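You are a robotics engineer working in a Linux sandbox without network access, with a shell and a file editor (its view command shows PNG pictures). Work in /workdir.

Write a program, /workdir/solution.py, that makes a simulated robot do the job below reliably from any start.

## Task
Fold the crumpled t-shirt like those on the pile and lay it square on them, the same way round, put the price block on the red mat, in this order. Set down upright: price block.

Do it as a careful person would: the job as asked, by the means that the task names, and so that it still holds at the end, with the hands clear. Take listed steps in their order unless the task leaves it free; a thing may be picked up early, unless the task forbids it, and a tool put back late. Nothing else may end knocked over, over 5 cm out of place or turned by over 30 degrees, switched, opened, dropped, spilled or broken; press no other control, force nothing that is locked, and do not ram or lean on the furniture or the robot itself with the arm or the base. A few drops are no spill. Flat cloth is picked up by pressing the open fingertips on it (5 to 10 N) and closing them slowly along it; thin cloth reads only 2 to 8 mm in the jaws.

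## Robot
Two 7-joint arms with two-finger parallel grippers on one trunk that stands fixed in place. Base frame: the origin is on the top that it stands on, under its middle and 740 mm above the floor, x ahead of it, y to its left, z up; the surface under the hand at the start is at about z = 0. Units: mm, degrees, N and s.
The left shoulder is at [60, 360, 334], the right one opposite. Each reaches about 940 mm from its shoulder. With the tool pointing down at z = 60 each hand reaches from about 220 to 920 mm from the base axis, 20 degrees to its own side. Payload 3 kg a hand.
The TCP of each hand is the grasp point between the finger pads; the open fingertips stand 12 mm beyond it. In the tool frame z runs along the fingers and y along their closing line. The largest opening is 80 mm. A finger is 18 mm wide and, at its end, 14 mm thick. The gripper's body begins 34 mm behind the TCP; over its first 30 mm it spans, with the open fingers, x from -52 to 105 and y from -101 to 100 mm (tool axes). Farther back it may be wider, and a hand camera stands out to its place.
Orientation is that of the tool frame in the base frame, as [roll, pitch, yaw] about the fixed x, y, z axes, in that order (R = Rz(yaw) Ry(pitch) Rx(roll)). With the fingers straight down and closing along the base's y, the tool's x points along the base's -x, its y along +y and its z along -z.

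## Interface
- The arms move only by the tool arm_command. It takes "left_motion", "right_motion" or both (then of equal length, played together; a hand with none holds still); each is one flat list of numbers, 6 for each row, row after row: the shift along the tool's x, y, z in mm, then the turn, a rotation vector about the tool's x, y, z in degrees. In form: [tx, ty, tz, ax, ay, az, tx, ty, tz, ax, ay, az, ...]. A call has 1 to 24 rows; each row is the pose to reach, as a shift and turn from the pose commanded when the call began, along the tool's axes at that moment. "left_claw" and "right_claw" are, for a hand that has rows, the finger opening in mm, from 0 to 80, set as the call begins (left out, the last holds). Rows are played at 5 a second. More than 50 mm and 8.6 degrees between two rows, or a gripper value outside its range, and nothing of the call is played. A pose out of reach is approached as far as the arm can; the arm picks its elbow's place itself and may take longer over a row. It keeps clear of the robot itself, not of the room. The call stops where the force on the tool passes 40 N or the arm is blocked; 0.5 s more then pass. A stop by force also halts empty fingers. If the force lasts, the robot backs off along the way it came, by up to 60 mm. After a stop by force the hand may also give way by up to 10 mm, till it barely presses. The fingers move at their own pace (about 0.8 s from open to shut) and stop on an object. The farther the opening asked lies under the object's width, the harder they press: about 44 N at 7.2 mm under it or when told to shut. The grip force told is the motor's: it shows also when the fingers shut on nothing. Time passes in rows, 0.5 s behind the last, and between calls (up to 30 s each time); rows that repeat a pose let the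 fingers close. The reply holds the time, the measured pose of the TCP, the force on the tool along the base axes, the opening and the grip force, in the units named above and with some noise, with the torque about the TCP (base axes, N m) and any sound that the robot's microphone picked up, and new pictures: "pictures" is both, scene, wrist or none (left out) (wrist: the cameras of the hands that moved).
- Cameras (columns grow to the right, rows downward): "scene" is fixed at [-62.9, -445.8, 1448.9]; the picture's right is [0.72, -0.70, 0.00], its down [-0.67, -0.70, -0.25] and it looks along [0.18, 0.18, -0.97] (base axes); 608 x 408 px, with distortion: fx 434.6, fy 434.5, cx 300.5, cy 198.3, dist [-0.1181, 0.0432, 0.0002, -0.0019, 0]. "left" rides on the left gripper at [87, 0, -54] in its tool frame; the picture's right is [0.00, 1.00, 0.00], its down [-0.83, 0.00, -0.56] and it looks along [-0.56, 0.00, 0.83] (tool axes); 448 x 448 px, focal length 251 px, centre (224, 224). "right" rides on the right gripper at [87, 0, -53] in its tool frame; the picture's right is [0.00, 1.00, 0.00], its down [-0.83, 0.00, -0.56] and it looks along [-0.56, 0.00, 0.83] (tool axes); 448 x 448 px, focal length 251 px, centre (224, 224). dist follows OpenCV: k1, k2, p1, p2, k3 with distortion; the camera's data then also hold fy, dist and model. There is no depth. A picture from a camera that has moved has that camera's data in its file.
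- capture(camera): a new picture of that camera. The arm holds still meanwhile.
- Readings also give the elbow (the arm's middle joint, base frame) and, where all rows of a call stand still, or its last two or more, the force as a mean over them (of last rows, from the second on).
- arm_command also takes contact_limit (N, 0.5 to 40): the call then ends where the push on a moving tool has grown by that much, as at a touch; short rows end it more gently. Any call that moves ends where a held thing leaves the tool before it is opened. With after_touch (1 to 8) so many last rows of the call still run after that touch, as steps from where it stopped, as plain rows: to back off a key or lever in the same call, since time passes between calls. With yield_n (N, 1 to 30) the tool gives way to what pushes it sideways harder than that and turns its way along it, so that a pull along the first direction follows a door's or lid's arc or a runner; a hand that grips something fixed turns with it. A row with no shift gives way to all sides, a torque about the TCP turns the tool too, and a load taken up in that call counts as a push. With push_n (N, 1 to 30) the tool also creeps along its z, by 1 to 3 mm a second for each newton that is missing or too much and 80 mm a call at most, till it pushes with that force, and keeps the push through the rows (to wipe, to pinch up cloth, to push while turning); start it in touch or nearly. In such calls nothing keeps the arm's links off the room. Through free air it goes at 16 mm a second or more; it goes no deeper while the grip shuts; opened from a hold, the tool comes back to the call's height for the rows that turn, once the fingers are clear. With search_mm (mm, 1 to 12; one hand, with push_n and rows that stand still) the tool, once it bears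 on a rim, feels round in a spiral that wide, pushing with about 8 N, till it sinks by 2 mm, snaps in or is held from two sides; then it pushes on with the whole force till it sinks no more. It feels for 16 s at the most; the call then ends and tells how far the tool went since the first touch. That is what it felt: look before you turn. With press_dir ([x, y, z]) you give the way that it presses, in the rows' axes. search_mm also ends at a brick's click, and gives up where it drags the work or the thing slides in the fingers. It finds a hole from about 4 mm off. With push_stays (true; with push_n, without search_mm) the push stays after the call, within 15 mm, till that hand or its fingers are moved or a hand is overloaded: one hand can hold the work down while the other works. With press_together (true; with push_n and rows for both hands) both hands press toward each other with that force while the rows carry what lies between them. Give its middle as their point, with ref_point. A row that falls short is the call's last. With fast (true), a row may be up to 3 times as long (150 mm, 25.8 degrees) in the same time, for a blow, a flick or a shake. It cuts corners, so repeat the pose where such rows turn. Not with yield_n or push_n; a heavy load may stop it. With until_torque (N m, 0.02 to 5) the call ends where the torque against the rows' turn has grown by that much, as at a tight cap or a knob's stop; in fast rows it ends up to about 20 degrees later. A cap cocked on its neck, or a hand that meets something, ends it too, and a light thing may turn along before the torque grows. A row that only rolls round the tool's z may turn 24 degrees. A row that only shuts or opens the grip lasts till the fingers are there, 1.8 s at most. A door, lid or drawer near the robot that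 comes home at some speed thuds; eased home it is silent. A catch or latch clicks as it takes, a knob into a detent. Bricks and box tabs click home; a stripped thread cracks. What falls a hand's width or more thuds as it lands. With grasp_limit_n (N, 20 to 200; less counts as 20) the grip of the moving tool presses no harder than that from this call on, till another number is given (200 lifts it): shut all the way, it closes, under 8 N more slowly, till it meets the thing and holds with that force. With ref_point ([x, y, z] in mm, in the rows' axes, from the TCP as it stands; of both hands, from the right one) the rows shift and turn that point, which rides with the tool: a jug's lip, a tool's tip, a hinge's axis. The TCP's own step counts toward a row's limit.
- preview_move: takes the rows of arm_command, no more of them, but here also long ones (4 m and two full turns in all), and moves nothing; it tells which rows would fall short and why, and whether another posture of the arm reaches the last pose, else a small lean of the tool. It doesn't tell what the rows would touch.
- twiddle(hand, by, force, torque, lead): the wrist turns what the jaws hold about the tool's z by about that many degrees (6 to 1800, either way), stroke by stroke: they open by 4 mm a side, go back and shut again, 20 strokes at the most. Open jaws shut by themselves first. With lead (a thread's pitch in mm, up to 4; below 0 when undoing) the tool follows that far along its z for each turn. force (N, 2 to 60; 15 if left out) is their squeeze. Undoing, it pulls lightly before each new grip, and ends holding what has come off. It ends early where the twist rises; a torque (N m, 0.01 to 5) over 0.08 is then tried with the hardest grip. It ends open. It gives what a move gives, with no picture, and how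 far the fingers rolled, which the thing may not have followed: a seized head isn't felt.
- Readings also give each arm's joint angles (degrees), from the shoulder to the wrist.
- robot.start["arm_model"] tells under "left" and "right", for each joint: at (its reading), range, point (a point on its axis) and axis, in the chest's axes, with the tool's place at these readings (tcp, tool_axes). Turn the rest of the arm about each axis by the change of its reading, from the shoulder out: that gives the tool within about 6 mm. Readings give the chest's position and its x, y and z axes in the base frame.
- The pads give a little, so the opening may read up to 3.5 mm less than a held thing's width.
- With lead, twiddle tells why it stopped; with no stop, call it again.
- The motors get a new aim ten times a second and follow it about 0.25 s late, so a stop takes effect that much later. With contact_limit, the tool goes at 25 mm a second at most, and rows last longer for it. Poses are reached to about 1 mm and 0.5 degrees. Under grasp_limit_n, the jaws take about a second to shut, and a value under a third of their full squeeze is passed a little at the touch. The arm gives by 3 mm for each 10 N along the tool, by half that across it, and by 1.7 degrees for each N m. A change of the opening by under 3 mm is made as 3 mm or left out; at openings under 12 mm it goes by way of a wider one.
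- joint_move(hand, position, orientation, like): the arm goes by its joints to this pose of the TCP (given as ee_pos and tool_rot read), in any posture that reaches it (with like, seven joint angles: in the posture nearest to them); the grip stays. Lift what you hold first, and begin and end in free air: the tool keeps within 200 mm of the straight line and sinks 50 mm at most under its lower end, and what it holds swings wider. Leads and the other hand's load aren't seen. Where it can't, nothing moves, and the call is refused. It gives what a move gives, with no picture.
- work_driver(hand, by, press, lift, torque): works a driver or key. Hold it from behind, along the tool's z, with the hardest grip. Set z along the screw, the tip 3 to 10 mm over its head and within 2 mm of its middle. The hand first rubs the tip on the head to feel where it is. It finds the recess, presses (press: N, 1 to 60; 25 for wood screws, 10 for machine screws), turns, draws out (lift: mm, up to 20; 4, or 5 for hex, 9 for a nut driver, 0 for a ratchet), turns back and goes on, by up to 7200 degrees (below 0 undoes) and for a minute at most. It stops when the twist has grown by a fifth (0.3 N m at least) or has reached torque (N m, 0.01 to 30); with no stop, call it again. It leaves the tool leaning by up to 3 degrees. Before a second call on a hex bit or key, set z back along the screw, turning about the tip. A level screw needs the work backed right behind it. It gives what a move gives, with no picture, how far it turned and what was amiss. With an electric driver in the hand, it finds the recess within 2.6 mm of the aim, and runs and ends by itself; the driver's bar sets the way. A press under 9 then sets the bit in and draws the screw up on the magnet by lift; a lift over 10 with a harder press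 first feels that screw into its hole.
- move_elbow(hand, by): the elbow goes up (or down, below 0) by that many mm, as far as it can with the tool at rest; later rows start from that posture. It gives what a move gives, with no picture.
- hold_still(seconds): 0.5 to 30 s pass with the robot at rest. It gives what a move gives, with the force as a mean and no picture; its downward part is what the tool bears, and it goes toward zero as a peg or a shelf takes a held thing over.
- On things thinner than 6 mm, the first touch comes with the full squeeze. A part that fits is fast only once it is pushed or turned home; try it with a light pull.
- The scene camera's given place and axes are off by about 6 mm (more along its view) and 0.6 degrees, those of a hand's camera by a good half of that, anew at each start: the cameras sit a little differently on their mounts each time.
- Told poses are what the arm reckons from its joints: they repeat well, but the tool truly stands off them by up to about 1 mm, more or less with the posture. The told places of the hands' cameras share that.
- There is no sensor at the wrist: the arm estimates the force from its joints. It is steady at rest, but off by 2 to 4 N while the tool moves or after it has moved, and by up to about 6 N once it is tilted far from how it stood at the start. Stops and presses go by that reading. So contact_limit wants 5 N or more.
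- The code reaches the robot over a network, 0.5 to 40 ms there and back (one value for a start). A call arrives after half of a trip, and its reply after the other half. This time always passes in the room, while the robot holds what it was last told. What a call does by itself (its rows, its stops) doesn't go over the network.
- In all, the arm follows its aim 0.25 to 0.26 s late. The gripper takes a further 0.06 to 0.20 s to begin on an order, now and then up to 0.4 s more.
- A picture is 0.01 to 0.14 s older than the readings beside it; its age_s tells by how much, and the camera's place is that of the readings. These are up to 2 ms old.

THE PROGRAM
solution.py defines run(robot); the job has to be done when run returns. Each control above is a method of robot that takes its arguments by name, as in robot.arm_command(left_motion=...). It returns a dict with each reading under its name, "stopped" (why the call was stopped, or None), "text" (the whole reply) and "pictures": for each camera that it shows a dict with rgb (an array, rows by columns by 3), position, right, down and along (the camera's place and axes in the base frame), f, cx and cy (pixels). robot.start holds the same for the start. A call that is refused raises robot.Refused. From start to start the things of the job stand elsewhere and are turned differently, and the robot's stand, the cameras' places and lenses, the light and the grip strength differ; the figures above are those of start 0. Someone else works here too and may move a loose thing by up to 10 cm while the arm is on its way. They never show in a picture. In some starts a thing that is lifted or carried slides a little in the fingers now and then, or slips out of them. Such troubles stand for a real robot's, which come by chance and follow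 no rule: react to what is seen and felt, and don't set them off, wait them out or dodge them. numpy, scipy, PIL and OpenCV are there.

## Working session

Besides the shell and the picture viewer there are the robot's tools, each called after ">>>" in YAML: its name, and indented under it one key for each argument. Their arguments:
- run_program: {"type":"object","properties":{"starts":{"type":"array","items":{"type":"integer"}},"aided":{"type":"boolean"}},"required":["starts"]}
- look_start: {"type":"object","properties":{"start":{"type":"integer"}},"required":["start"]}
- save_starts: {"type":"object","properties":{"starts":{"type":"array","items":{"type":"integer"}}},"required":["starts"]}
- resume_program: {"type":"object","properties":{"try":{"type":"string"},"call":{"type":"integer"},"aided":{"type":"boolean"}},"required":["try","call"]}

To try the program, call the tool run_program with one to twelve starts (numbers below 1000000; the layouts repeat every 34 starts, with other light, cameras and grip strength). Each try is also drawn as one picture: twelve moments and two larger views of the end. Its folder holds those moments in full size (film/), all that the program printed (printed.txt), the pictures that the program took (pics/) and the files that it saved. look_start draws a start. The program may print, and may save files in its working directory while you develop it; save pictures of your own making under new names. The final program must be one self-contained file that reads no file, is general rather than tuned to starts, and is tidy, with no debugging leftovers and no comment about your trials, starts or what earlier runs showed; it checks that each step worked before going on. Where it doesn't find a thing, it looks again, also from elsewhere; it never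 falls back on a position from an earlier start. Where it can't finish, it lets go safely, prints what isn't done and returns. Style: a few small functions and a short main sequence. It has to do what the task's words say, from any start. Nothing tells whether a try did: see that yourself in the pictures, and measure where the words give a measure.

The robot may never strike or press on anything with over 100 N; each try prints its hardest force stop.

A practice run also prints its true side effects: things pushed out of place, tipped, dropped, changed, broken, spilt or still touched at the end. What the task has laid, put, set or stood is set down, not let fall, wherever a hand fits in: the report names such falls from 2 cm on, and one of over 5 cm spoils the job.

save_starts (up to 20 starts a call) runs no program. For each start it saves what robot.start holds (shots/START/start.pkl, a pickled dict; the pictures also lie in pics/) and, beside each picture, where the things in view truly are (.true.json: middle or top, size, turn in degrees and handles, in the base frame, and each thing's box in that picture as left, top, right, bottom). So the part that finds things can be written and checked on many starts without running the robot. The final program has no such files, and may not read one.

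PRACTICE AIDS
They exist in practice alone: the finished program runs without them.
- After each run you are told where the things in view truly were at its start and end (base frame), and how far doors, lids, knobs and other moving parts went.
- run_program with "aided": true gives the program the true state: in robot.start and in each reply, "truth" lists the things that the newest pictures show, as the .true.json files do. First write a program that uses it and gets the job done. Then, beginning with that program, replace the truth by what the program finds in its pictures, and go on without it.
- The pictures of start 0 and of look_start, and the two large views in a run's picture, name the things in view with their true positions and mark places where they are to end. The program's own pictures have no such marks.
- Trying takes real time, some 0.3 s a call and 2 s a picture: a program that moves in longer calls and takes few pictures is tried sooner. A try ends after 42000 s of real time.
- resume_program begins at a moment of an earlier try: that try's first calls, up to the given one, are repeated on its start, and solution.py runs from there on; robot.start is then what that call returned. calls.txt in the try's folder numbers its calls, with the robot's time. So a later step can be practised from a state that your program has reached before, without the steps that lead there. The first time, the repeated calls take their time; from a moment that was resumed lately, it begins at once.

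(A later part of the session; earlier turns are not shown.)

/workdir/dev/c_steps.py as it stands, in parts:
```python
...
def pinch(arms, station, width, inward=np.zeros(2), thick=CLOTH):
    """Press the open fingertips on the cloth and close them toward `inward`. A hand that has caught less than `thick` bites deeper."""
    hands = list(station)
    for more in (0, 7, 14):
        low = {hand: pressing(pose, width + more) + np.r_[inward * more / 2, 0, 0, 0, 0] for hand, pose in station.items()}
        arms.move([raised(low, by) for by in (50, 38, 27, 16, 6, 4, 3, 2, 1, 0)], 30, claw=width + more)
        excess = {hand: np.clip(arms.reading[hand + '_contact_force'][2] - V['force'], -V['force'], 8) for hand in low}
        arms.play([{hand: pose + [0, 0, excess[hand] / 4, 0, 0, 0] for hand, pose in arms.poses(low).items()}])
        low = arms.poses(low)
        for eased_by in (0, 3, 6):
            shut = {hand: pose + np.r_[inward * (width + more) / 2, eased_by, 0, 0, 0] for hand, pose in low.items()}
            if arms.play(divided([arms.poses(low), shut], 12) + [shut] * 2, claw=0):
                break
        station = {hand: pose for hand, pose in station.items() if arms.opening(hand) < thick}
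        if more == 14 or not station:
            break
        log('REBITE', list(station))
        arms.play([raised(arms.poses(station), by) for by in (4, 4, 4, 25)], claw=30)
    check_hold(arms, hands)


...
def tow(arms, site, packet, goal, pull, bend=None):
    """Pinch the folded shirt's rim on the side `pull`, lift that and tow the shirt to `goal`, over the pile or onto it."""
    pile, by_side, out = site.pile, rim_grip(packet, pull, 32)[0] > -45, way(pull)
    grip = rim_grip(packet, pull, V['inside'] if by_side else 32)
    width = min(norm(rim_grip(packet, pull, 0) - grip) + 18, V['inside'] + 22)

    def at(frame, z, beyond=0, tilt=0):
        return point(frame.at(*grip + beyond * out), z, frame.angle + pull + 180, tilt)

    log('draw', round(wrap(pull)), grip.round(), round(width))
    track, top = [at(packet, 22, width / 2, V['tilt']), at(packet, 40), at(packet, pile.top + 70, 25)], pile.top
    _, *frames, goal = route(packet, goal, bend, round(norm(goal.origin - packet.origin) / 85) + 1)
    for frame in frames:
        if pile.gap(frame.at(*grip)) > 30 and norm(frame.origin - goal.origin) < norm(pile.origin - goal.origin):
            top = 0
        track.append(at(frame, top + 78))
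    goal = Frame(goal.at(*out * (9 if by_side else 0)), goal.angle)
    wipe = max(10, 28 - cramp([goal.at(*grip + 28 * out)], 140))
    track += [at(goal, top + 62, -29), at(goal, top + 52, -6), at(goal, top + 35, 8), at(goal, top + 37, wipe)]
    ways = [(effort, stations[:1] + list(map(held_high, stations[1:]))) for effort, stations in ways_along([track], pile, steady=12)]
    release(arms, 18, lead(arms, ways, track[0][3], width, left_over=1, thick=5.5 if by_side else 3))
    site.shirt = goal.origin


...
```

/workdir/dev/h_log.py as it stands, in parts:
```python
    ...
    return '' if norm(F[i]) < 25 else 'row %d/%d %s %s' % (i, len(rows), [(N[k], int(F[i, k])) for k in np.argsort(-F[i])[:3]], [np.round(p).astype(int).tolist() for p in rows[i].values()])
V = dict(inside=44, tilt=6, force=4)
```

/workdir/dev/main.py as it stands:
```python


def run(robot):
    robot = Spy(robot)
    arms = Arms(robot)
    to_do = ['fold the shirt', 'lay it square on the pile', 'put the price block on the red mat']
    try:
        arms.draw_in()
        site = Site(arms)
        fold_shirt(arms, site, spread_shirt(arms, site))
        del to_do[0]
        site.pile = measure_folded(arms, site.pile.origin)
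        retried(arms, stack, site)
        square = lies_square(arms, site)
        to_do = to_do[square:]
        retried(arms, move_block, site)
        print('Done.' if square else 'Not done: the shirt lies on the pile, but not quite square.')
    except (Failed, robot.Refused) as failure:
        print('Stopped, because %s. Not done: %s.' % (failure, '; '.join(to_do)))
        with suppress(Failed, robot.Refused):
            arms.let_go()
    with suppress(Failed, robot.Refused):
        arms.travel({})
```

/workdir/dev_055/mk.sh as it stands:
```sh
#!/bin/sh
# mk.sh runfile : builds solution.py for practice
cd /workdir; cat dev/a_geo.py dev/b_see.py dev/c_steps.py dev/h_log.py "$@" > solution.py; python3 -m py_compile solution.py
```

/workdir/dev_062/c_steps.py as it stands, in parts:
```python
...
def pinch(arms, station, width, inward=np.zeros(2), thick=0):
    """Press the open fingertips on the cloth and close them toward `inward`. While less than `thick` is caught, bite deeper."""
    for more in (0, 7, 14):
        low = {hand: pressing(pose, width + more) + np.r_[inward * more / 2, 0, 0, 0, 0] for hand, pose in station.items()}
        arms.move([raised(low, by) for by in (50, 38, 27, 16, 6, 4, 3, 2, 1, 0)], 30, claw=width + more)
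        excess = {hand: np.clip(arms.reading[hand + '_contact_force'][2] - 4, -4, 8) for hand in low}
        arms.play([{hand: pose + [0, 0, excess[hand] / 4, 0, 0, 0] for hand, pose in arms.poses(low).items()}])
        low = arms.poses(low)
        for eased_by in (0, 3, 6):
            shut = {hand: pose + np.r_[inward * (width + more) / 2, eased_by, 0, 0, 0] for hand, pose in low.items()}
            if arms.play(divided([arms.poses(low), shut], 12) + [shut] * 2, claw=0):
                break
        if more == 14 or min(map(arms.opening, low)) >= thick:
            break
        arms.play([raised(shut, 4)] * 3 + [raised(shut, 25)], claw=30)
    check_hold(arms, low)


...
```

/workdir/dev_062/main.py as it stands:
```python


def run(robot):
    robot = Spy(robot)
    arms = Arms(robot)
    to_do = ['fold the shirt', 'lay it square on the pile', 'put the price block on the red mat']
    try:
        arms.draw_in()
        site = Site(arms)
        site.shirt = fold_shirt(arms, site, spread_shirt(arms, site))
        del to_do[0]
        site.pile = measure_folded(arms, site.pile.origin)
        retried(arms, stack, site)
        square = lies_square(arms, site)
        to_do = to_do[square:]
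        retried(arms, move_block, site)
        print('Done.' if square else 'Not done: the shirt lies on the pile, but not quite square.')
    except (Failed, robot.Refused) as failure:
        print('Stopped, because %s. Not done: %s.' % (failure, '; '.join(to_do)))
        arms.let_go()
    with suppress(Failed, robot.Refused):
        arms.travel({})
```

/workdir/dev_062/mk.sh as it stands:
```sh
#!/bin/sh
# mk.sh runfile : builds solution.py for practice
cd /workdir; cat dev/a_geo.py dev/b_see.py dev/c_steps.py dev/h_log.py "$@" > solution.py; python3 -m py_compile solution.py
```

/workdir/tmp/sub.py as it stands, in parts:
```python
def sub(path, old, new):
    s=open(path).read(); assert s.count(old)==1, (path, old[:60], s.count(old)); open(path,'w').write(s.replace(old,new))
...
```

```bash
cd /workdir; cat dev/a_geo.py
```

```text
"""Fold the crumpled t-shirt, lay it on the pile, and put the price block on the red mat.

A station holds a pose for one hand or both. A hand's pose is (x, y, z, yaw, lean x, lean y): yaw is the heading that its camera looks toward,
the jaws close across it, and the fingers lean from straight down by so many degrees toward x and y.
"""
import re
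from contextlib import suppress
from itertools import permutations, product

import cv2
import numpy as np
from numpy.linalg import norm
from scipy import ndimage
from scipy.optimize import least_squares
from scipy.spatial.transform import Rotation

HANDS = ('left', 'right')
SIDE = {'left': 1, 'right': -1}
SHOULDER = {hand: np.array([60.0, 360.0 * SIDE[hand]]) for hand in HANDS}
POLE = np.zeros(2)      # the camera pole on the robot's trunk
TIP = 12                # mm from the TCP to the fingertips
CLOTH = 1.2             # the least opening that shut jaws show with cloth in them
UPPER, FORE = 326.6, 392.8          # lengths of the upper arm and the forearm
KINKS = (14.6, 12.1)                # how far each of them is cranked, in degrees
# The joint angles to keep within; the second keeps the elbows from reaching far behind the robot.
JOINTS = np.array([(-150, 150), (-52, 90), (-1, 1), (60, 164), (-1, 1), (-20, 170), (-200, 110)]).T
# Balls that enclose a hand, in its tool frame, and the radii of these and of the balls on the wrist and forearm.
HAND = np.array([(0, -68, -67), (0, 68, -67), (82, 0, -60), (0, 0, -67), (0, 0, -135), (0, 0, -215)])
RADII = np.array([40, 40, 35, 42, 52, 62, 62, 55, 58, 66, 80])
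# The rim of the gripper's body, where it begins behind the fingers.
BODY = np.array([(x, y, -34) for x in (-45, 0, 45) for y in (-101, -50, 0, 50, 101)] + [(105, y, -34) for y in (-25, 25)])
AHEAD = 675                         # no part of an arm goes farther ahead than this,
ROOM = {'behind': -255}             # nor farther back than this, unless the table itself does
GAP = -166                          # the middle of the gap between the pole and the right arm's foot
TABLE = (740, 1040)                 # the table's depth, and how far to the side it is used
PADS = np.array([0, 31.5, 104.9])           # the finger pads' place before a rightly mounted hand camera
FINGER_ROW = 284        # the hand's own fingers fill a wrist picture from this row on
# The feet of the pole and of the arms, as circles.
FEET = [((0, 0), 50)] + [((x, y * side), radius) for x, y, radius in ((60, 360, 73), (60, 435, 18), (-20, 360, 84)) for side in (1, -1)]
# Colours, as lowest hue, highest hue and least saturation.
YELLOW, PRINT, WOOD, RED = (36, 65, 0.42), (150, 215, 0.2), (14, 35, 0.22), (345, 372, 0.4)
BLOCK, MAT = (60, 30, 34), (110, 75, 3)     # length, width and height
FLAT = np.array([437, 322])                 # the flat shirt with its collar, without its sleeves
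STRIP = 425                                 # the length of the shirt with both sides folded in
RIM = np.array([p for p in product(np.linspace(-0.5, 0.5, 9), repeat=2) if max(map(abs, p)) == 0.5])


class Failed(Exception):
    """A step did not work."""


# ---------------------------------------------------------------- geometry

def first(option):
    return option[0]


def way(angle):
    return np.array([np.cos(np.radians(angle)), np.sin(np.radians(angle))])


def heading(vector):
    return np.degrees(np.arctan2(vector[1], vector[0]))


def wrap(angle):
    return (angle + 180) % 360 - 180


class Frame:
    """Axes on the table: s runs toward the heading `angle`, t to the left of it."""

    def __init__(self, origin, angle):
        self.origin, self.angle = np.array(origin, float), angle
        self.axes = np.array([way(angle), way(angle + 90)])

    def at(self, s, t=0.0):
        return self.origin + np.array([s, t]) @ self.axes

    def of(self, points):
        return (points - self.origin) @ self.axes.T


def route(start, goal, bend=None, count=8):
    """Frames from one frame to another, on a curve that leans toward the place `bend`."""
    bend = (start.origin + goal.origin) / 2 if bend is None else bend
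    return [Frame((1 - k) ** 2 * start.origin + 2 * k * (1 - k) * bend + k ** 2 * goal.origin,
                  start.angle + k * wrap(goal.angle - start.angle)) for k in np.linspace(0, 1, count)]


def cramp(places, least):
    """How much nearer than `least` these places for a hand are to the pole or an arm's foot."""
    return np.maximum(least - norm(np.array(places)[:, None] - [POLE, *SHOULDER.values()], axis=2), 0).sum()


def rotation(pose):
    upright = Rotation.from_euler('xz', pose[..., [3, 3]] * [0, 1] + 180, degrees=True)
    return Rotation.from_rotvec(pose[..., [5, 4, 4]] * [1, -1, 0], degrees=True) * upright


def shifted(station, by):
    return {hand: pose + np.r_[by, 0, 0, 0] for hand, pose in station.items()}


def raised(station, by):
    return shifted(station, (0, 0, by))


def backed(pose, by):
    """The pose drawn back along the fingers."""
    return pose - np.r_[rotation(pose).apply([0, 0, by]), 0, 0, 0]


def apart(a, b):
    """How far two poses are apart, counted in steps of 12 mm or 4 degrees."""
    return max(norm(a[:3] - b[:3]) / 12, np.degrees((rotation(a).inv() * rotation(b)).magnitude()) / 4)


def wrist_turn(hand, xy, yaw):
    """The yaw equal to `yaw` that lies nearest the middle of the wrist's range at xy."""
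    middle = heading(xy - SHOULDER[hand]) - 45 * SIDE[hand]
    return middle + wrap(yaw - middle)


def ring(point, centre, least, most=np.inf):
    """The nearest place to `point` that is between least and most from `centre`."""
    distance = norm(point - centre) + 1e-9
    return centre + (point - centre) * np.clip(distance, least, most) / distance


def skeleton(hand, poses):
    """For each pose, roughly: the joint angles with the elbow straight up, and the middles of the arm's balls."""
    tool, shoulder = rotation(poses).as_matrix(), np.r_[SHOULDER[hand], 334]
    balls = poses[:, None, :3] + HAND @ tool.transpose(0, 2, 1)
    top = poses[:, :3] - 207 * tool[:, :, 2] - shoulder
    turn = heading(top.T)
    pitch = heading([-tool[:, 2, 2], (tool[:, :2, 2].T * way(turn)).sum(axis=0)])
    wrist = np.array([norm(top[:, :2], axis=1), top[:, 2]]) - 88 * way(pitch)
    reach = np.clip(norm(wrist, axis=0), 100, 715)
    lift = heading(wrist) + np.degrees(np.arccos((UPPER ** 2 + reach ** 2 - FORE ** 2) / (2 * UPPER * reach)))
    bend = np.degrees(np.arccos((reach ** 2 - UPPER ** 2 - FORE ** 2) / (2 * UPPER * FORE))) + sum(KINKS) + reach - norm(wrist, axis=0)
    tilt, elbow = 90 - KINKS[0] - lift, UPPER * way(lift)
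    arm = []
    for part, inward in ((0, 0), (0.05, 70), (0.3, 35), (0.6, 0), (1, 0)):
        out, up = wrist + part * (elbow - wrist)
        arm.append(shoulder + np.r_[out * way(turn) + inward * way(turn - 90 * SIDE[hand]), [up]].T)
    joints = [-SIDE[hand] * turn, tilt, 0 * turn, bend, 0 * turn, 180 - pitch - tilt - bend, SIDE[hand] * (poses[:, 3] - turn)]
    return np.transpose(joints), np.hstack([balls, np.stack(arm, axis=1)])


def faults(poses, pile=None):
    """For rows of poses: how far, in mm, the arms would pass each of their limits or cut into each other or what is round them."""
    parts, bodies = [], []
    for hand, rows in poses.items():
        joints, balls = skeleton(hand, np.atleast_2d(rows))
        parts += [2.5 * abs(joints - np.clip(joints, *JOINTS)), 3 * (RADII + 15 - balls[..., 2]), 3 * (RADII + balls[..., 0] - AHEAD),
                  RADII - balls[..., 0] + ROOM['behind'], RADII + 35 - norm(balls[..., :2] - POLE, axis=-1)]
        parts += [np.minimum(RADII + (80 if owner == hand else 94) - norm(balls[..., :2] - foot, axis=-1), 430 - balls[..., 2])
                  for owner, foot in SHOULDER.items()]
        if pile:
            parts.append(3 * (RADII + 10 - norm(np.maximum([pile.gap(balls[..., :2]), balls[..., 2] - pile.top - 9], 0), axis=0)))
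        bodies.append(balls)
    if len(bodies) == 2:
        parts.append((RADII[:, None] + RADII + 35 - norm(bodies[0][:, :, None] - bodies[1][:, None], axis=-1)).max(axis=2))
    return np.maximum(np.hstack(parts), 0)


def strain(poses, pile=None):
    return norm(faults(poses, pile), axis=1).max()


def eased(stations, level=0, pile=None, steady=1):
    """The stations with the hands leaned as little and as evenly as frees them of strain.

    At the first `level` stations no lean along a closing line is added, so that both fingertips still reach the table.
    The more `steady`, the less the lean across that line changes; such a change twists the cloth in the jaws.
    """
    plain = np.array([list(station.values()) for station in stations])
    axes = np.stack([way(plain[..., 3] + quarter) for quarter in (0, 90)])
    axes[1, :, :level] = 0

    def posed(leans):
        added = np.einsum('...sha,axsh->...shx', leans, axes)
        return plain + np.concatenate([np.zeros(added.shape[:-1] + (4,)), added], axis=-1)

    def misfits(rows):
        leans = rows.reshape(len(rows), len(plain), -1, 2)
        poses = posed(leans).reshape(-1, *plain.shape[1:])
        parts = faults(dict(zip(stations[0], poses.transpose(1, 0, 2))), pile), leans * [0.5, 1.2], np.diff(leans, axis=1) * [steady, 1]
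        return np.hstack([part.reshape(len(rows), -1) for part in parts])

    size = 2 * plain[..., 0].size
    best = least_squares(lambda x: misfits(x[None])[0], np.zeros(size), lambda x: (misfits(x + np.eye(size)) - misfits(x[None])).T,
                         bounds=(-42, 42), x_scale=10, ftol=0.003, max_nfev=15).x
    return [dict(zip(stations[0], poses)) for poses in posed(best.reshape(len(plain), -1, 2))]


def leaned(station):
    return eased([station])[0]


def divided(stations, step):
    """Rows through the stations (each a pose for every hand), at most `step` mm and 8 degrees apart."""
    rows = []
    for a, b in zip(stations, stations[1:]):
        count = max(max(norm(b[h][:3] - a[h][:3]) / step, norm(b[h][3:] - a[h][3:]) / 7.5, 1) for h in b)
        count = int(np.ceil(count))
        rows += [{h: a[h] + (b[h] - a[h]) * i / count for h in b} for i in range(1, count + 1)]
    return rows


def swing(hand, start, goal):
    """Poses on the way that a hand takes round its shoulder when the arm goes by its joints."""
    ends = [pose[:2] - SHOULDER[hand] for pose in (start, goal)]
    poses = np.linspace(start, goal, 16)
    poses[:, :2] = SHOULDER[hand] + (np.linspace(*map(norm, ends), 16) * way(np.linspace(*map(heading, ends), 16))).T
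    return poses


def stops(hand, start, goal):
    """The poses that take a hand to the goal. An arc that is wide, or bulges toward a wall ahead, is cut into smaller ones."""
    arc = swing(hand, start, goal)
    fronts = (skeleton(hand, arc)[1][..., 0] + RADII).max(axis=1)
    bulge = fronts - max(fronts[0], fronts[-1], AHEAD - 50)
    if bulge.max() < 12 and norm(arc[8, :2] - (start[:2] + goal[:2]) / 2) < 180 or norm(start[:2] - goal[:2]) < 120:
        return [goal]
    middle = leaned({hand: arc[8] - [max(bulge[8], 0), 0, 0, 0, 0, 0]})[hand]
    return stops(hand, start, middle) + stops(hand, middle, goal)


def rest(hand):
    return np.array([330, 640 * SIDE[hand], 480, -90 * SIDE[hand], 0, 15 * SIDE[hand]], float)


def over(station, by=100):
    """The station raised, its hands drawn away from each other, from the pole and from the other arm's foot."""
    station = raised(station, by)
    middle, spread = np.mean([pose[:2] for pose in station.values()], axis=0), 100 * (len(station) - 1)
    for _, (hand, pose) in product(range(3), station.items()):
        pose[:2] = ring(ring(ring(pose[:2], middle, spread), SHOULDER[hand] * [1, -1], 300), POLE, 215)
    return leaned(station)


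# ---------------------------------------------------------------- the arms

class Arms:
    def __init__(self, robot):
        self.robot, self.reading, self.claws = robot, robot.start, {}
        self.mounts = {hand: mount_error(robot.start['pictures'][hand]) for hand in HANDS}

    def shots(self, hands=HANDS):
        """A picture from each of the hands, with its camera's place put right."""
        pictures = [self.robot.capture(camera=hand)['pictures'][hand] for hand in hands]
        return [{**p, 'position': p['position'] + self.mounts[hand] @ np.array([p['right'], p['down'], p['along']])}
                for hand, p in zip(hands, pictures)]

    def pose(self, hand):
        turn = Rotation.from_euler('xyz', self.reading[hand + '_tool_rot'], degrees=True)
        fingers = turn.apply([0, 0, 1])
        lean = way(heading(fingers)) * np.degrees(np.arccos(np.clip(-fingers[2], -1, 1)))
        upright = Rotation.from_rotvec([-lean[1], lean[0], 0], degrees=True) * turn
        place = np.array(self.reading[hand + '_ee_pos'], float)
        return np.r_[place, wrist_turn(hand, place[:2], heading(upright.apply([-1, 0, 0]))), lean]

    def poses(self, hands=HANDS):
        return {hand: self.pose(hand) for hand in hands}

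    def opening(self, hand):
        return self.reading[hand + '_opening']

    def shut(self):
        return [hand for hand in HANDS if self.claws.get(hand + '_claw') == 0]

    def holds(self, hand):
        return hand in self.shut() and self.opening(hand) >= CLOTH

    def motions(self, rows):
        """The rows as arm_command takes them: shifts and turns along the tools' present axes."""
        result = {}
        for hand, now in self.poses(rows[0]).items():
            back = rotation(now).inv()
            shifts = back.apply([row[hand][:3] - now[:3] for row in rows])
            turns = np.array([(back * rotation(row[hand])).as_rotvec(degrees=True) for row in rows])
            for last, turn in zip(turns, turns[1:]):
                if norm(turn - last) > 180:
                    turn -= 360 * turn / norm(turn)
            result[hand + '_motion'] = np.hstack([shifts, turns]).ravel().tolist()
        return result

    def shortfall(self, stations):
        """How far the arms would fall short of the stations, in mm or in thirds of a degree."""
        some = [stations[i] for i in np.unique(np.linspace(0, len(stations) - 1, 24).round().astype(int))]
        text = self.robot.preview_move(**self.motions(some))['text']
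        misses = [max(float(mm), 3 * float(turn), 1) for mm, turn in re.findall(r'short by ([\d.]+) mm and ([\d.]+)', text)]
        return max(misses, default=np.inf) if 'short' in text else 0

    def play(self, rows, claw=None, **options):
        """Play the rows; tell whether the hands got to the last one."""
        claws = {} if claw is None else {
            hand + '_claw': float(min(width, 80)) for hand, width in zip(rows[0], np.broadcast_to(claw, len(rows[0])))}
        self.claws.update(claws)
        for start in range(0, len(rows), 24):
            part = rows[start:start + 24]
            self.reading = self.robot.arm_command(**self.motions(part), **claws, **options)
            if self.reading['stopped'] or any(apart(self.pose(h), pose) > 1 for h, pose in part[-1].items()):
                return False
        return True

    def move(self, stations, step=45, **options):
        if not self.play(divided([self.poses(stations[0])] + stations, step), **options):
            raise Failed('an arm did not get there: %s' % (self.reading['stopped'] or 'out of reach'))

    def travel(self, goal):
        """Take the hands to the goal one at a time, by their joints. One that has no goal, or is in the way, goes to rest."""
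        goal = {hand: goal.get(hand, rest(hand)) for hand in HANDS}
        orders = [[(a, a_to), (b, b_to), (b, goal[b]), (a, goal[a])] for a, b in permutations(HANDS)
                  for a_to, b_to in ((goal[a], goal[b]), (rest(a), goal[b]), (rest(a), rest(b)))]
        for order in sorted(orders, key=self.crowding):
            with suppress(self.robot.Refused):
                if all(self.reach(hand, pose) for hand, pose in order):
                    return
        raise Failed('there is no free way for the arms')

    def draw_in(self):
        """Bring a hand that is far out in toward its shoulder, so that it sweeps no wide arc."""
        for hand, pose in self.poses().items():
            if norm(pose[:2] - SHOULDER[hand]) > 480:
                with suppress(self.robot.Refused):
                    self.reach(hand, np.r_[ring(pose[:2], SHOULDER[hand], 0, 430), max(pose[2], 400), pose[3], 0, 0])

    def crowding(self, order):
        now, total = self.poses(), 0
        for hand, pose in order:
            if abs(pose - now[hand]).max() > 3:
                legs = [now[hand], *stops(hand, now[hand], pose)]
                arc = np.vstack([swing(hand, *leg) for leg in zip(legs, legs[1:])])
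                total += 5 + strain({**{h: np.tile(p, (len(arc), 1)) for h, p in now.items()}, hand: arc})
            now[hand] = pose
        return total

    def reach(self, hand, pose):
        """Go to the pose by the joints; tell whether the hand got there."""
        for stop in stops(hand, self.pose(hand), pose):
            if abs(stop - self.pose(hand)).max() > 3:
                self.reading = self.robot.joint_move(
                    hand=hand, position=stop[:3].tolist(), orientation=rotation(stop).as_euler('xyz', degrees=True).tolist(),
                    like=skeleton(hand, stop[None])[0][0].tolist())
                if 'force' in (self.reading['stopped'] or ''):
                    raise Failed('the %s arm has met something' % hand)
        return abs(pose - self.pose(hand)).max() < 8

    def jaws(self, hands, width, **options):
        self.play([self.poses(hands)], claw=width, **options)

    def let_go(self):
        """Lower what a hand still holds until it touches, open the jaws and lift the hands."""
        holding = list(filter(self.holds, HANDS))
        for z, options in ((140, {}), (20, {'contact_limit': 8})) if holding else ():
            now = self.poses(holding)
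            low = leaned({hand: np.r_[pose[:2], min(pose[2], z), pose[3:]] for hand, pose in now.items()})
            self.play(divided([now, low], 30), **options)
        low = {hand: pose for hand, pose in self.poses().items() if pose[2] < 200}
        if low:
            self.play([raised(low, 3)] * 4 + [raised(low, 35)], claw=[self.opening(hand) + 20 for hand in low])
            self.play(divided([self.poses(low), over(low)], 35), claw=80)
        self.jaws(HANDS, 80)

    def start_on(self, ways):
        """Hover over the start of the easiest of the ways that the arms can follow, and return its stations."""
        least, best = 8.5, None
        for _, stations in sorted(ways, key=first)[:6]:
            with suppress(Failed):
                self.travel(over(stations[0]))
                short = self.shortfall(stations + [over(stations[-1])])
                if short == 0:
                    return stations
                if short < least:
                    least, best = short, stations
        if best is None:
            raise Failed('the arms cannot reach there')
        self.travel(over(best[0]))
        return best


def ways_along(tracks, pile, level=1, steady=1, most=70):
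    """The ways to share out tracks among the hands; each is a measure of its effort and a list of stations.

    A track is a list of (x, y, z, closing direction, lean toward it). At its first `level` points both fingertips touch down.
    No way strains the arms more than `most`.
    """
    options = []
    for hands, flips in product(permutations(HANDS, len(tracks)), product((90, -90), repeat=len(tracks))):
        yaws = [wrist_turn(h, t[0][:2], t[0][3] + flip) - t[0][3] for h, t, flip in zip(hands, tracks, flips)]
        stations = eased([{h: np.r_[p[:3], p[3] + yaw, p[4] * way(p[3])] for h, p, yaw in zip(hands, points, yaws)}
                          for points in zip(*tracks)], level, pile, steady)
        rows = divided([over(stations[0])] + stations + [over(stations[-1])], 30)
        rows = {hand: np.array([row[hand] for row in rows]) for hand in hands}
        worst = strain(rows, pile)
        effort = worst + sum(norm(stations[0][h][4:]) + norm(rows[h][:, 4:], axis=1).max()
                             + 0.04 * norm(rows[h][0, :2] - SHOULDER[h]) for h in hands) / 2
        options.append((effort, worst, stations))
    log('  ways', [(list(o[2][0])[0][0], round(o[0]), round(o[1])) for o in sorted(options, key=first)[:3]], why(min(options, key=first)[2], pile))
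    return [(effort, stations) for effort, worst, stations in options if worst < most]
```

```bash
cd /workdir; cat dev/b_see.py; cat tmp/sub.py; cat tmp/lg.sh; cat tmp/fin.py; cat tmp/seq.py; ls; ls runs | tail -20
```

```text
# ---------------------------------------------------------------- seeing

def balanced(picture):
    """The picture's colours as floats, with the grey of the table made neutral."""
    rgb = picture['rgb'].astype(np.float32) + 1
    grey = rgb[:FINGER_ROW][(rgb.min(2) > 0.75 * rgb.max(2))[:FINGER_ROW]]
    white = np.median(grey, axis=0) if len(grey) > 2000 else np.ones(3, np.float32)
    return rgb * (white.mean() / white / 256)


def project(picture, points):
    offset = points - np.array(picture['position'])
    depth = np.maximum(offset @ np.array(picture['along']), 1e-3)
    return [(picture['f'] * (offset @ np.array(picture[axis])) / depth + picture[centre]).astype(np.float32)
            for axis, centre in (('right', 'cx'), ('down', 'cy'))]


def mount_error(picture):
    """How far a hand's camera sits from its told place, along its own axes, going by the pads of the open jaws."""
    light = np.log(5 + cv2.GaussianBlur(picture['rgb'].astype(np.float32).mean(axis=2), None, 0.8))
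    pads = []
    for half in (light, light[:, ::-1]):
        tip, face = np.clip(-np.gradient(half, axis=0), -0.2, 0.2), np.clip(np.gradient(half, axis=1), -0.2, 0.2)
        fit = sum(tip[282:322, 105 - k:150 - k] + face[283 + k:323 + k, 105:150] for k in range(10, 27))
        pads.append(np.add(np.unravel_index(cv2.GaussianBlur(fit, None, 1).argmax(), fit.shape), (282, 105)) - 223.5)
    (row_a, column_a), (row_b, column_b) = pads
    seen = np.array([column_a - column_b, row_a + row_b, 2 * picture['f']]) * 40 / -(column_a + column_b)
    return (PADS - seen) * (norm(PADS - seen) < 12)


class Plan:
    """Wrist pictures laid flat on a grid round `centre`, each cell from the camera that sees it most steeply."""

    def __init__(self, pictures, centre, half, cell=2.0, z=3.0):
        self.cell, self.pictures = cell, pictures
        axes = [np.arange(-extent, extent, cell) for extent in np.broadcast_to(half, 2)]
        self.xy = np.stack(np.meshgrid(*axes, indexing='ij'), axis=-1) + centre
        self.rgb, least = np.zeros(self.xy.shape[:2] + (3,), np.float32), np.full(self.xy.shape[:2], np.inf)
        for picture in pictures:
            rgb, seen = self.laid(picture, balanced(picture), z)
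            slant = norm(self.xy - picture['position'][:2], axis=2) / picture['position'][2]
            better = seen & (slant < least)
            self.rgb[better], least[better] = rgb[better], slant[better]
        self.seen = np.isfinite(least)
        self.hue, self.saturation, self.value = cv2.split(cv2.cvtColor(self.rgb, cv2.COLOR_RGB2HSV))

    def laid(self, picture, image, z):
        u, v = project(picture, np.dstack([self.xy, np.broadcast_to(z, self.xy.shape[:2])]))
        return cv2.remap(image, u, v, cv2.INTER_LINEAR), (u > 0) & (u < image.shape[1] - 1) & (v > 0) & (v < FINGER_ROW)

    def colour(self, low, high, saturation):
        return ((self.hue - low) % 360 < high - low) & (self.saturation > saturation) & (self.value > 0.05)

    def printed(self):
        return self.colour(*PRINT)

    def cloth(self):
        yellow = self.colour(*YELLOW)
        near = ndimage.distance_transform_edt(~yellow) * self.cell < 25
        return ndimage.binary_fill_holes(ndimage.binary_closing(yellow | (self.printed() & near)))

    def blobs(self, mask, least):
        """The mask's connected parts of at least `least` square mm, largest first."""
        labels, count = ndimage.label(ndimage.binary_opening(mask))
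        parts = sorted((labels == k for k in range(1, count + 1)), key=np.sum, reverse=True)
        return [part for part in parts if part.sum() * self.cell ** 2 >= least]

    def nearest(self, mask, place, least):
        """The part of the mask, of at least `least` square mm, whose middle is nearest to `place`."""
        parts = self.blobs(mask, least)
        if not parts:
            raise Failed('it is not where it was seen before')
        return min(parts, key=lambda part: norm(self.xy[part].mean(axis=0) - place))

    def heights(self, top=90):
        """The height of every cell, from the parallax between the first two pictures."""
        greys = [np.log(balanced(picture)[:, :, :2].mean(axis=2)) for picture in self.pictures[:2]]
        fine = [np.tanh(12 * (cv2.GaussianBlur(g, None, 0.7) - cv2.GaussianBlur(g, None, 3))) for g in greys]
        levels, window, scores = np.arange(-6.0, top, 1.5), 5 / self.cell, []
        for z in levels:
            a, b = (self.laid(picture, image, z)[0] for picture, image in zip(self.pictures, fine))
            ab, aa, bb = (cv2.GaussianBlur(term, None, window) for term in (a * b, a * a, b * b))
            scores.append(ab / np.sqrt(aa * bb + 1e-6))
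        return ndimage.median_filter(levels[np.argmax(scores, axis=0)], 3)

    def lobes(self, mask):
        """The parts that stick out of the mask's rounded bulk."""
        core = ndimage.distance_transform_edt(mask) * self.cell >= 50
        beyond = ndimage.distance_transform_edt(~core) * self.cell - 50
        return [(part, self.xy[part & (beyond > beyond[part].max() / 2)].mean(axis=0))
                for part in self.blobs(mask & (beyond > 4), 300)]


def front_edge(pictures):
    """How far ahead the table ends: where the colour changes most along a line across it."""
    plan = Plan(pictures, (530, 0), (210, 200), z=0)
    steps = norm(np.median(np.diff(np.log(cv2.GaussianBlur(plan.rgb, None, 1) + 0.02), axis=0), axis=1), axis=1)
    log('front', [(plan.xy[i, 0, 0] + 1, round(float(steps[i]), 3)) for i in np.argsort(-steps) if steps[i] == steps[max(0, i - 6):i + 7].max()][:3])
    return plan.xy[steps.argmax(), 0, 0] + 1


def box(points):
    """The smallest rectangle round the points: a frame at its middle along its longer side, its length and width."""
    centre, size, angle = cv2.minAreaRect(points.astype(np.float32))
    return Frame(centre, angle + 90 * (size[1] > size[0])), max(size), min(size)


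def hem_frame(points, angle, depth, cell=2.0):
    """A frame in the middle of the cloth's square end, facing about `angle`; its width, and how square it is."""
    best = None
    for turn in np.arange(-40, 40.5, 0.5):
        frame = Frame((0, 0), angle + turn)
        st = frame.of(points)
        start = np.partition(st[:, 0], 20)[20]
        across = st[st[:, 0] < start + depth, 1]
        low, high = np.percentile(across, [0.3, 99.7])
        fill = len(across) * cell ** 2 / (depth * (high - low + 2 * cell))
        if best is None or fill > best[2]:
            best = Frame(frame.at(start, (low + high) / 2), frame.angle), high - low + 2 * cell, fill
    return best


def edge(st, along, at, sign, band=10):
    """How far the points st reach toward `sign` across the axis `along`, at the place `at` on that axis."""
    near = st[abs(st[:, along] - at) < band, 1 - along]
    if not len(near):
        raise Failed('the shirt does not lie as expected')
    return sign * (np.percentile(sign * near, 99.5) + 1)
def sub(path, old, new):
    s=open(path).read(); assert s.count(old)==1, (path, old[:60], s.count(old)); open(path,'w').write(s.replace(old,new))
A,B,C,M,H='dev/a_geo.py','dev/b_see.py','dev/c_steps.py','dev/main.py','dev/h_log.py'
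#!/bin/sh
# lg.sh run start... : the short log, up to the second failure
r=$1; shift
for s in "$@"; do echo "== $s"; grep -E -v '^[0-9]+ (shot|joi [0-9] [lr] t=[0-9.]+ real=[0-9]+  l|arm [0-9]+ [a-z_,]* ?t=[0-9.]+ real=[0-9]+  l)|force changed|^front|  find|^hover|^  ways|^lobes' /workdir/runs/${r}_start$s/log.txt | sed -E 's/  */ /g;s/ real=[0-9]*//;s/\{.left.*//;s/ hand would fall short://;s/ hand out of reach, approached as far as the arm can:/ SHORT/g;s/ \(1 is at the shoulder\)//g;s/the arm would meet/meets/g;s/another posture.*//;s/it found no way there; nothing moved/noway/' | awk -v n=${N:-1} '{print} /^NOT DONE/{k++; if(k>=n) exit}' | cut -c1-${W:-170}; done
# fin.py RUN : the packet before the pull and the stack after it, with the true pile drawn in
exec(open('tmp/t1.py').read().split("if __name__")[0]); exec(open('tmp/lay.py').read().split("if __name__")[0])
import re
ims=[]
for d in [d for r in sys.argv[1:] for d in sorted(glob.glob(f'runs/{r}*'))]:
    L=open(d+'/log.txt').read().split('\n'); fs=sorted(f for f in glob.glob(d+'/pics/*.png') if '/000_' not in f); k=0; pile=None; drawn=False; last=None; neck=None
    for l in L:
        if re.match(r'\d+ shot',l):
            k+=1
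            if '[([' in l: neck=eval(l[l.index('[(['):])[0]
        m=re.match(r'folded \[ *(-?\d+)\. +(-?\d+)\.\] (-?[\d.]+) (\d+)x(\d+) top (\d+)',l)
        if l.startswith('truepile'): pile=Frame(eval(l[8:])[:2],eval(l[8:])[2])
        if l.startswith("landing"):
            drawn=l; show_=[(last,20,None)] if last else []
        if m:
            v=list(map(float,m.groups())); last=(k,v)
            if pile is None:
                p=LAY[int(d.split('start')[1])%34].get('pile',v[:3]); pile=Frame(p[:2],p[2])
            if drawn:
                for (kk,v),z,pl_ in show_+[(last,52,pile)]:
                    P=[load(f) for f in fs[kk-2:kk]]; pl=Plan(P,np.array(v[:2]),165,cell=1.05,z=z); im=show(pl); txt='%s %dx%d'%(d[5:].replace('_start',' '),v[3],v[4])
                    if pl_:
                        for e,c in ((0,(0,0,255)),(25,(255,0,0))): cv2.polylines(im,[np.int32([px(pl,pile.at(a*(114+e),b*(94+e))) for a,b in ((1,1),(1,-1),(-1,-1),(-1,1))])],True,c,1)
                        txt=drawn[:9]+(' neck %s hem %s'%(pile.of(np.array(neck[1][:2])).round().astype(int),pile.of(np.mean(neck[0][:2],0)[:2]).round().astype(int)) if neck else '')
                    cv2.putText(im,txt,(4,14),0,.45,(255,255,255),1); ims.append(im)
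                show_=[]
sheet(ims,1920)
# seq.py RUN.. : every look at the packet from the half fold on, collar down
exec(open('tmp/t1.py').read().split("if __name__")[0])
import re
rows=[]; S=200
def upright(P,v,z,half=140,size=S):
    f=Frame(v[:2],v[2]); g=np.linspace(-half,half,size); xy=f.origin+np.stack(np.meshgrid(g,g,indexing='ij'),-1)@f.axes
    pl=Plan(P,np.array(v[:2]),200,cell=1.0,z=z); im=show(pl); q=np.array([px(pl,p) for p in [f.at(-half,-half),f.at(-half,half),f.at(half,-half)]],np.float32)
    return cv2.warpAffine(im,cv2.getAffineTransform(q,np.float32([(0,0),(size,0),(0,size)])),(size,size))
if __name__=='__main__':
  ims=[]
  for d in [d for r in sys.argv[1:] for d in sorted(glob.glob(f'runs/{r}*'))]:
    L=open(d+'/log.txt').read().split('\n'); fs=sorted(f for f in glob.glob(d+'/pics/*.png') if '/000_' not in f); k=len(fs)-sum(bool(re.match(r'\d+ shot',l)) for l in L); on=k>0; n=0; tag=''; last=None
    for l in L:
        if re.match(r'\d+ shot',l): k+=1
        if l.startswith('strip'): on=True
        if l.startswith('draw'): tag='tow'+l.split()[1]
        m=re.match(r'folded \[ *(-?\d+)\. +(-?\d+)\.\] (-?[\d.]+) (\d+)x(\d+) top (\d+)',l)
        if m and on:
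            v=list(map(float,m.groups()))
            if 30<v[5]<42 and not tag or last and norm(np.subtract(v[:2],last[:2]))<3: continue
            last=v; im=upright([load(f) for f in fs[k-2:k]],v,v[5]-8)
            cv2.putText(im,'%s %dx%d %s'%(d.split('start')[1] if n==0 else '',v[3],v[4],tag),(2,12),0,.45,(255,255,255),1); ims.append(im); n+=1; tag=''
  sheet(ims,2000)
__pycache__
dev
dev_023
dev_029
dev_031
dev_039
dev_043
dev_045
dev_046
dev_049
dev_050
dev_051
dev_052
dev_055
dev_062
pics
runs
shots
solution.py
start0
tmp
063_start224
063_start225
063_start227
063_start231
063_start235
063_start236
063_start237
064_start240
064_start241
064_start242
064_start243
064_start245
064_start247
064_start250
064_start259
064_start261
064_start265
064_start270
064_start271
065_start243
```

```bash
cd /workdir; cp -r dev dev_065; python3 - <<'E'
exec(open('tmp/sub.py').read())
sub(C,"- V['force'], -V['force'], 8)","- 4, -4, 8)")
sub(C,"V['inside'] if by_side else 32","54 if by_side else 32")
sub(C,"+ 18, V['inside'] + 22)","+ 18, 76 if by_side else 66)")
sub(C,"V['tilt']","6")
sub(H,"V = dict(inside=44, tilt=6, force=4)\n","")
E
grep -n "V\[" dev/*.py; sh dev/mk.sh dev/main.py; python3 -c "
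for l in (2,5,9,27,32,33,7,21,12,20,0,13): print(l, 272+l)"; sed -n 296,312p dev/c_steps.py
```

```text
2 274
5 277
9 281
27 299
32 304
33 305
7 279
21 293
12 284
20 292
0 272
13 285

def hem_of(site, points, depth):
    """A frame in the middle of the hem of the shirt on the bench, even where that hangs over the table's edge, and the width."""
    hem, width, _ = hem_frame(points, site.bench.angle, depth)
    hidden = max(FLAT[0] - hem.of(points)[:, 0].max(), 0) * (hem.origin[0] > site.front - 10)
    return Frame(hem.at(-hidden), hem.angle), width


def hem_shows(site, points, *_):
    _, width, fill = hem_frame(points, site.bench.angle, 80)
    log('hem', round(width), round(fill, 3))
    return width > 1.5 * site.pile.width and fill > 0.85


def overlap(site, hem):
    """How far, across it, the flat shirt with its hem at this frame reaches over the pile."""
    return FLAT[1] / 2 - abs(hem.of(site.pile.rim)[:, 1]).min()
```

>>> run_program:
  starts: [274,277,281,299,304,305,279,293,284,289,296,303]
  aided: true

```text
start 274: the program ran to its end; ended at 413 s after 220 calls; force stops 0; side effects: none; picture: runs/066_start274/film.png
truly, at the start (base frame, mm): yellow t-shirt middle [143.0, 95.0, 28.0], its own corners (two of the hem, then the upper outer ends) [[208.0, 103.0, 2.0], [148.0, 172.0, 2.0], [109.0, 186.0, 1.0], [215.0, 36.0, 1.0]], the middle of its top edge [43.0, 75.0, 2.0], 21% lying open; price block middle [382.0, 768.0, 17.0], turned 27.0 degrees; red mat top [375.0, 575.0, 3.0], turned 90.0 degrees
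truly, at the end (base frame, mm): yellow t-shirt middle [72.0, 572.0, 53.0], its own corners (two of the hem, then the upper outer ends) [[-20.0, 558.0, 51.0], [3.0, 657.0, 51.0], [62.0, 569.0, 47.0], [64.0, 518.0, 51.0]], the middle of its top edge [-31.0, 615.0, 44.0], 30% lying open; price block middle [375.0, 574.0, 20.0], turned 90.0 degrees; red mat top [375.0, 575.0, 3.0], turned 90.0 degrees
Done.

start 277: the program ran to its end; ended at 398 s after 219 calls; force stops 0; side effects: none; picture: runs/066_start277/film.png
truly, at the start (base frame, mm): yellow t-shirt middle [196.0, 23.0, 28.0], its own corners (two of the hem, then the upper outer ends) [[261.0, 25.0, 2.0], [208.0, 99.0, 2.0], [171.0, 116.0, 1.0], [262.0, -42.0, 1.0]], the middle of its top edge [94.0, 13.0, 2.0], 20% lying open; price block middle [390.0, 743.0, 17.0], turned -70.0 degrees; red mat top [375.0, 575.0, 3.0], turned 90.0 degrees; folded yellow t-shirt middle [158.0, 601.0, 31.0], turned 113.0 degrees; folded yellow t-shirt middle [150.0, 594.0, 10.0], turned 110.0 degrees
truly, at the end (base frame, mm): yellow t-shirt middle [169.0, 598.0, 55.0], its own corners (two of the hem, then the upper outer ends) [[102.0, 520.0, 51.0], [72.0, 596.0, 57.0], [180.0, 593.0, 47.0], [199.0, 534.0, 50.0]], the middle of its top edge [68.0, 576.0, 48.0], 27% lying open; price block middle [377.0, 575.0, 20.0], turned -90.0 degrees; red mat top [375.0, 575.0, 3.0], turned 90.0 degrees
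Done.

start 281: the program ran to its end; ended at 453 s after 225 calls; force stops 0; side effects: none; picture: runs/066_start281/film.png
truly, at the start (base frame, mm): yellow t-shirt middle [288.0, -385.0, 28.0], its own corners (two of the hem, then the upper outer ends) [[343.0, -421.0, 2.0], [342.0, -329.0, 2.0], [321.0, -294.0, 1.0], [306.0, -477.0, 1.0]], the middle of its top edge [199.0, -336.0, 2.0], 21% lying open; price block middle [453.0, 296.0, 17.0], turned 5.0 degrees; red mat top [425.0, 125.0, 3.0], turned 90.0 degrees
truly, at the end (base frame, mm): yellow t-shirt middle [238.0, 95.0, 56.0], its own corners (two of the hem, then the upper outer ends) [[137.0, 95.0, 50.0], [171.0, 148.0, 53.0], [234.0, 79.0, 46.0], [219.0, 32.0, 61.0]], the middle of its top edge [142.0, 140.0, 43.0], 27% lying open; price block middle [423.0, 126.0, 20.0], turned -90.0 degrees; red mat top [425.0, 125.0, 3.0], turned 90.0 degrees
Done.

start 299: the program ran to its end; ended at 443 s after 252 calls; force stops 0; side effects: none; picture: runs/066_start299/film.png
truly, at the start (base frame, mm): yellow t-shirt middle [168.0, 60.0, 28.0], its own corners (two of the hem, then the upper outer ends) [[224.0, 27.0, 2.0], [218.0, 119.0, 2.0], [195.0, 152.0, 1.0], [190.0, -31.0, 1.0]], the middle of its top edge [76.0, 104.0, 2.0], 21% lying open; price block middle [345.0, 818.0, 17.0], turned -127.0 degrees; red mat top [325.0, 575.0, 3.0], turned 90.0 degrees; folded yellow t-shirt middle [127.0, 640.0, 31.0], turned 101.0 degrees; folded yellow t-shirt middle [116.0, 628.0, 10.0], turned 99.0 degrees
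truly, at the end (base frame, mm): yellow t-shirt middle [136.0, 648.0, 53.0], its own corners (two of the hem, then the upper outer ends) [[63.0, 594.0, 50.0], [42.0, 663.0, 51.0], [76.0, 734.0, 47.0], [190.0, 553.0, 26.0]], the middle of its top edge [16.0, 639.0, 43.0], 30% lying open; price block middle [325.0, 573.0, 20.0], turned -90.0 degrees; red mat top [325.0, 575.0, 3.0], turned 90.0 degrees
Done.

start 304: the program ran to its end; ended at 364 s after 198 calls; force stops 0; side effects: none; picture: runs/066_start304/film.png
truly, at the start (base frame, mm): yellow t-shirt middle [263.0, 155.0, 28.0], its own corners (two of the hem, then the upper outer ends) [[328.0, 156.0, 2.0], [276.0, 231.0, 2.0], [239.0, 248.0, 1.0], [328.0, 89.0, 1.0]], the middle of its top edge [161.0, 146.0, 2.0], 20% lying open; price block middle [401.0, 729.0, 17.0], turned 59.0 degrees; red mat top [375.0, 575.0, 3.0], turned 90.0 degrees; folded yellow t-shirt middle [186.0, 603.0, 31.0], turned 112.0 degrees; folded yellow t-shirt middle [179.0, 595.0, 10.0], turned 110.0 degrees
truly, at the end (base frame, mm): yellow t-shirt middle [192.0, 607.0, 54.0], its own corners (two of the hem, then the upper outer ends) [[127.0, 534.0, 51.0], [106.0, 620.0, 53.0], [170.0, 618.0, 47.0], [188.0, 601.0, 47.0]], the middle of its top edge [93.0, 563.0, 43.0], 29% lying open; price block middle [375.0, 574.0, 20.0], turned 90.0 degrees; red mat top [375.0, 575.0, 3.0], turned 90.0 degrees
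Done.

start 305: the program ran to its end; ended at 332 s after 183 calls; force stops 0; side effects: none; picture: runs/066_start305/film.png
truly, at the start (base frame, mm): yellow t-shirt middle [303.0, 66.0, 28.0], its own corners (two of the hem, then the upper outer ends) [[358.0, 30.0, 2.0], [357.0, 122.0, 2.0], [336.0, 157.0, 1.0], [320.0, -26.0, 1.0]], the middle of its top edge [214.0, 116.0, 2.0], 20% lying open; price block middle [331.0, 747.0, 17.0], turned 28.0 degrees; red mat top [425.0, 525.0, 3.0], turned 90.0 degrees; folded yellow t-shirt middle [204.0, 548.0, 31.0], turned 111.0 degrees; folded yellow t-shirt middle [196.0, 540.0, 10.0], turned 109.0 degrees
truly, at the end (base frame, mm): yellow t-shirt middle [220.0, 545.0, 53.0], its own corners (two of the hem, then the upper outer ends) [[149.0, 465.0, 52.0], [127.0, 554.0, 57.0], [209.0, 546.0, 46.0], [237.0, 491.0, 61.0]], the middle of its top edge [120.0, 511.0, 43.0], 28% lying open; price block middle [425.0, 526.0, 20.0], turned 61.0 degrees; red mat top [425.0, 525.0, 3.0], turned 90.0 degrees
Done.

start 279: the program ran to its end; ended at 436 s after 245 calls; force stops 0; side effects: none; picture: runs/066_start279/film.png
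truly, at the start (base frame, mm): yellow t-shirt middle [161.0, 88.0, 28.0], its own corners (two of the hem, then the upper outer ends) [[226.0, 78.0, 2.0], [187.0, 161.0, 2.0], [154.0, 184.0, 1.0], [215.0, 12.0, 1.0]], the middle of its top edge [60.0, 97.0, 2.0], 20% lying open; price block middle [374.0, 685.0, 17.0], turned -89.0 degrees; red mat top [375.0, 575.0, 3.0], turned 90.0 degrees
truly, at the end (base frame, mm): yellow t-shirt middle [146.0, 569.0, 53.0], its own corners (two of the hem, then the upper outer ends) [[50.0, 576.0, 50.0], [74.0, 643.0, 51.0], [139.0, 548.0, 50.0], [96.0, 482.0, 44.0]], the middle of its top edge [51.0, 614.0, 49.0], 28% lying open; price block middle [374.0, 574.0, 20.0], turned -75.0 degrees; red mat top [375.0, 575.0, 3.0], turned 90.0 degrees
Done.

start 293: the program ran to its end; ended at 421 s after 230 calls; force stops 0; side effects: none; picture: runs/066_start293/film.png
truly, at the start (base frame, mm): yellow t-shirt middle [286.0, -9.0, 28.0], its own corners (two of the hem, then the upper outer ends) [[351.0, -22.0, 2.0], [314.0, 63.0, 2.0], [282.0, 87.0, 1.0], [337.0, -87.0, 1.0]], the middle of its top edge [185.0, 2.0, 2.0], 20% lying open; price block middle [392.0, 667.0, 17.0], turned -30.0 degrees; red mat top [425.0, 525.0, 3.0], turned 90.0 degrees; folded yellow t-shirt middle [185.0, 596.0, 31.0], turned 96.0 degrees; folded yellow t-shirt middle [173.0, 588.0, 10.0], turned 93.0 degrees
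truly, at the end (base frame, mm): yellow t-shirt middle [193.0, 611.0, 52.0], its own corners (two of the hem, then the upper outer ends) [[99.0, 560.0, 54.0], [105.0, 664.0, 54.0], [168.0, 597.0, 47.0], [198.0, 545.0, 51.0]], the middle of its top edge [85.0, 605.0, 48.0], 28% lying open; price block middle [422.0, 509.0, 20.0], turned -90.0 degrees; red mat top [425.0, 525.0, 3.0], turned 90.0 degrees
Done.

start 284: the program ran to its end; ended at 363 s after 190 calls; force stops 0; side effects: none; picture: runs/066_start284/film.png
truly, at the start (base frame, mm): yellow t-shirt middle [315.0, -203.0, 28.0], its own corners (two of the hem, then the upper outer ends) [[366.0, -245.0, 2.0], [375.0, -154.0, 2.0], [358.0, -116.0, 1.0], [322.0, -296.0, 1.0]], the middle of its top edge [232.0, -144.0, 2.0], 20% lying open; price block middle [436.0, 357.0, 17.0], turned -61.0 degrees; red mat top [425.0, 225.0, 3.0], turned 90.0 degrees; folded yellow t-shirt middle [273.0, 151.0, 31.0], turned 83.0 degrees; folded yellow t-shirt middle [263.0, 155.0, 10.0], turned 80.0 degrees
truly, at the end (base frame, mm): yellow t-shirt middle [270.0, 150.0, 55.0], its own corners (two of the hem, then the upper outer ends) [[182.0, 137.0, 51.0], [194.0, 198.0, 50.0], [265.0, 130.0, 47.0], [239.0, 80.0, 50.0]], the middle of its top edge [165.0, 182.0, 43.0], 27% lying open; price block middle [426.0, 239.0, 20.0], turned -90.0 degrees; red mat top [425.0, 225.0, 3.0], turned 90.0 degrees
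Done.

start 289: the program ran to its end; ended at 449 s after 244 calls; force stops 0; side effects: none; picture: runs/066_start289/film.png
truly, at the start (base frame, mm): yellow t-shirt middle [267.0, 122.0, 28.0], its own corners (two of the hem, then the upper outer ends) [[332.0, 115.0, 2.0], [288.0, 196.0, 2.0], [253.0, 217.0, 1.0], [324.0, 48.0, 1.0]], the middle of its top edge [165.0, 124.0, 2.0], 20% lying open; price block middle [326.0, 787.0, 17.0], turned 147.0 degrees; red mat top [375.0, 575.0, 3.0], turned 90.0 degrees; folded yellow t-shirt middle [177.0, 593.0, 31.0], turned 58.0 degrees; folded yellow t-shirt middle [168.0, 590.0, 10.0], turned 55.0 degrees
truly, at the end (base frame, mm): yellow t-shirt middle [179.0, 587.0, 53.0], its own corners (two of the hem, then the upper outer ends) [[86.0, 613.0, 50.0], [113.0, 661.0, 51.0], [173.0, 583.0, 47.0], [134.0, 549.0, 51.0]], the middle of its top edge [95.0, 651.0, 53.0], 28% lying open; price block middle [376.0, 575.0, 20.0], turned 91.0 degrees; red mat top [375.0, 575.0, 3.0], turned 90.0 degrees
Done.

start 296: the program ran to its end; ended at 454 s after 247 calls; force stops 0; side effects: none; picture: runs/066_start296/film.png
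truly, at the start (base frame, mm): yellow t-shirt middle [170.0, 127.0, 28.0], its own corners (two of the hem, then the upper outer ends) [[235.0, 119.0, 2.0], [195.0, 201.0, 2.0], [160.0, 223.0, 1.0], [226.0, 52.0, 1.0]], the middle of its top edge [69.0, 133.0, 2.0], 21% lying open; price block middle [386.0, 724.0, 17.0], turned 60.0 degrees; red mat top [375.0, 575.0, 3.0], turned 90.0 degrees; folded yellow t-shirt middle [148.0, 555.0, 31.0], turned 88.0 degrees
truly, at the end (base frame, mm): yellow t-shirt middle [145.0, 561.0, 53.0], its own corners (two of the hem, then the upper outer ends) [[42.0, 539.0, 48.0], [42.0, 616.0, 57.0], [139.0, 544.0, 47.0], [134.0, 468.0, 46.0]], the middle of its top edge [40.0, 560.0, 45.0], 28% lying open; price block middle [375.0, 575.0, 20.0], turned 60.0 degrees; red mat top [375.0, 575.0, 3.0], turned 90.0 degrees
Done.

start 303: the program ran to its end; ended at 747 s after 464 calls; force stops 0; side effects: shirt price tipped; picture: runs/066_start303/film.png
truly, at the start (base frame, mm): yellow t-shirt middle [182.0, 112.0, 28.0], its own corners (two of the hem, then the upper outer ends) [[242.0, 85.0, 2.0], [226.0, 176.0, 2.0], [199.0, 207.0, 1.0], [215.0, 24.0, 1.0]], the middle of its top edge [86.0, 145.0, 2.0], 20% lying open; price block middle [352.0, 732.0, 17.0], turned -16.0 degrees; red mat top [375.0, 575.0, 3.0], turned 90.0 degrees
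truly, at the end (base frame, mm): yellow t-shirt middle [72.0, 594.0, 50.0], its own corners (two of the hem, then the upper outer ends) [[2.0, 534.0, 51.0], [-22.0, 623.0, 50.0], [31.0, 666.0, 35.0], [103.0, 536.0, 50.0]], the middle of its top edge [-26.0, 553.0, 43.0], 28% lying open; price block middle [373.0, 604.0, 33.0], turned -84.0 degrees; red mat top [375.0, 575.0, 3.0], turned 90.0 degrees
Stopped, because the block is not in sight. Not done: put the price block on the red mat.
```

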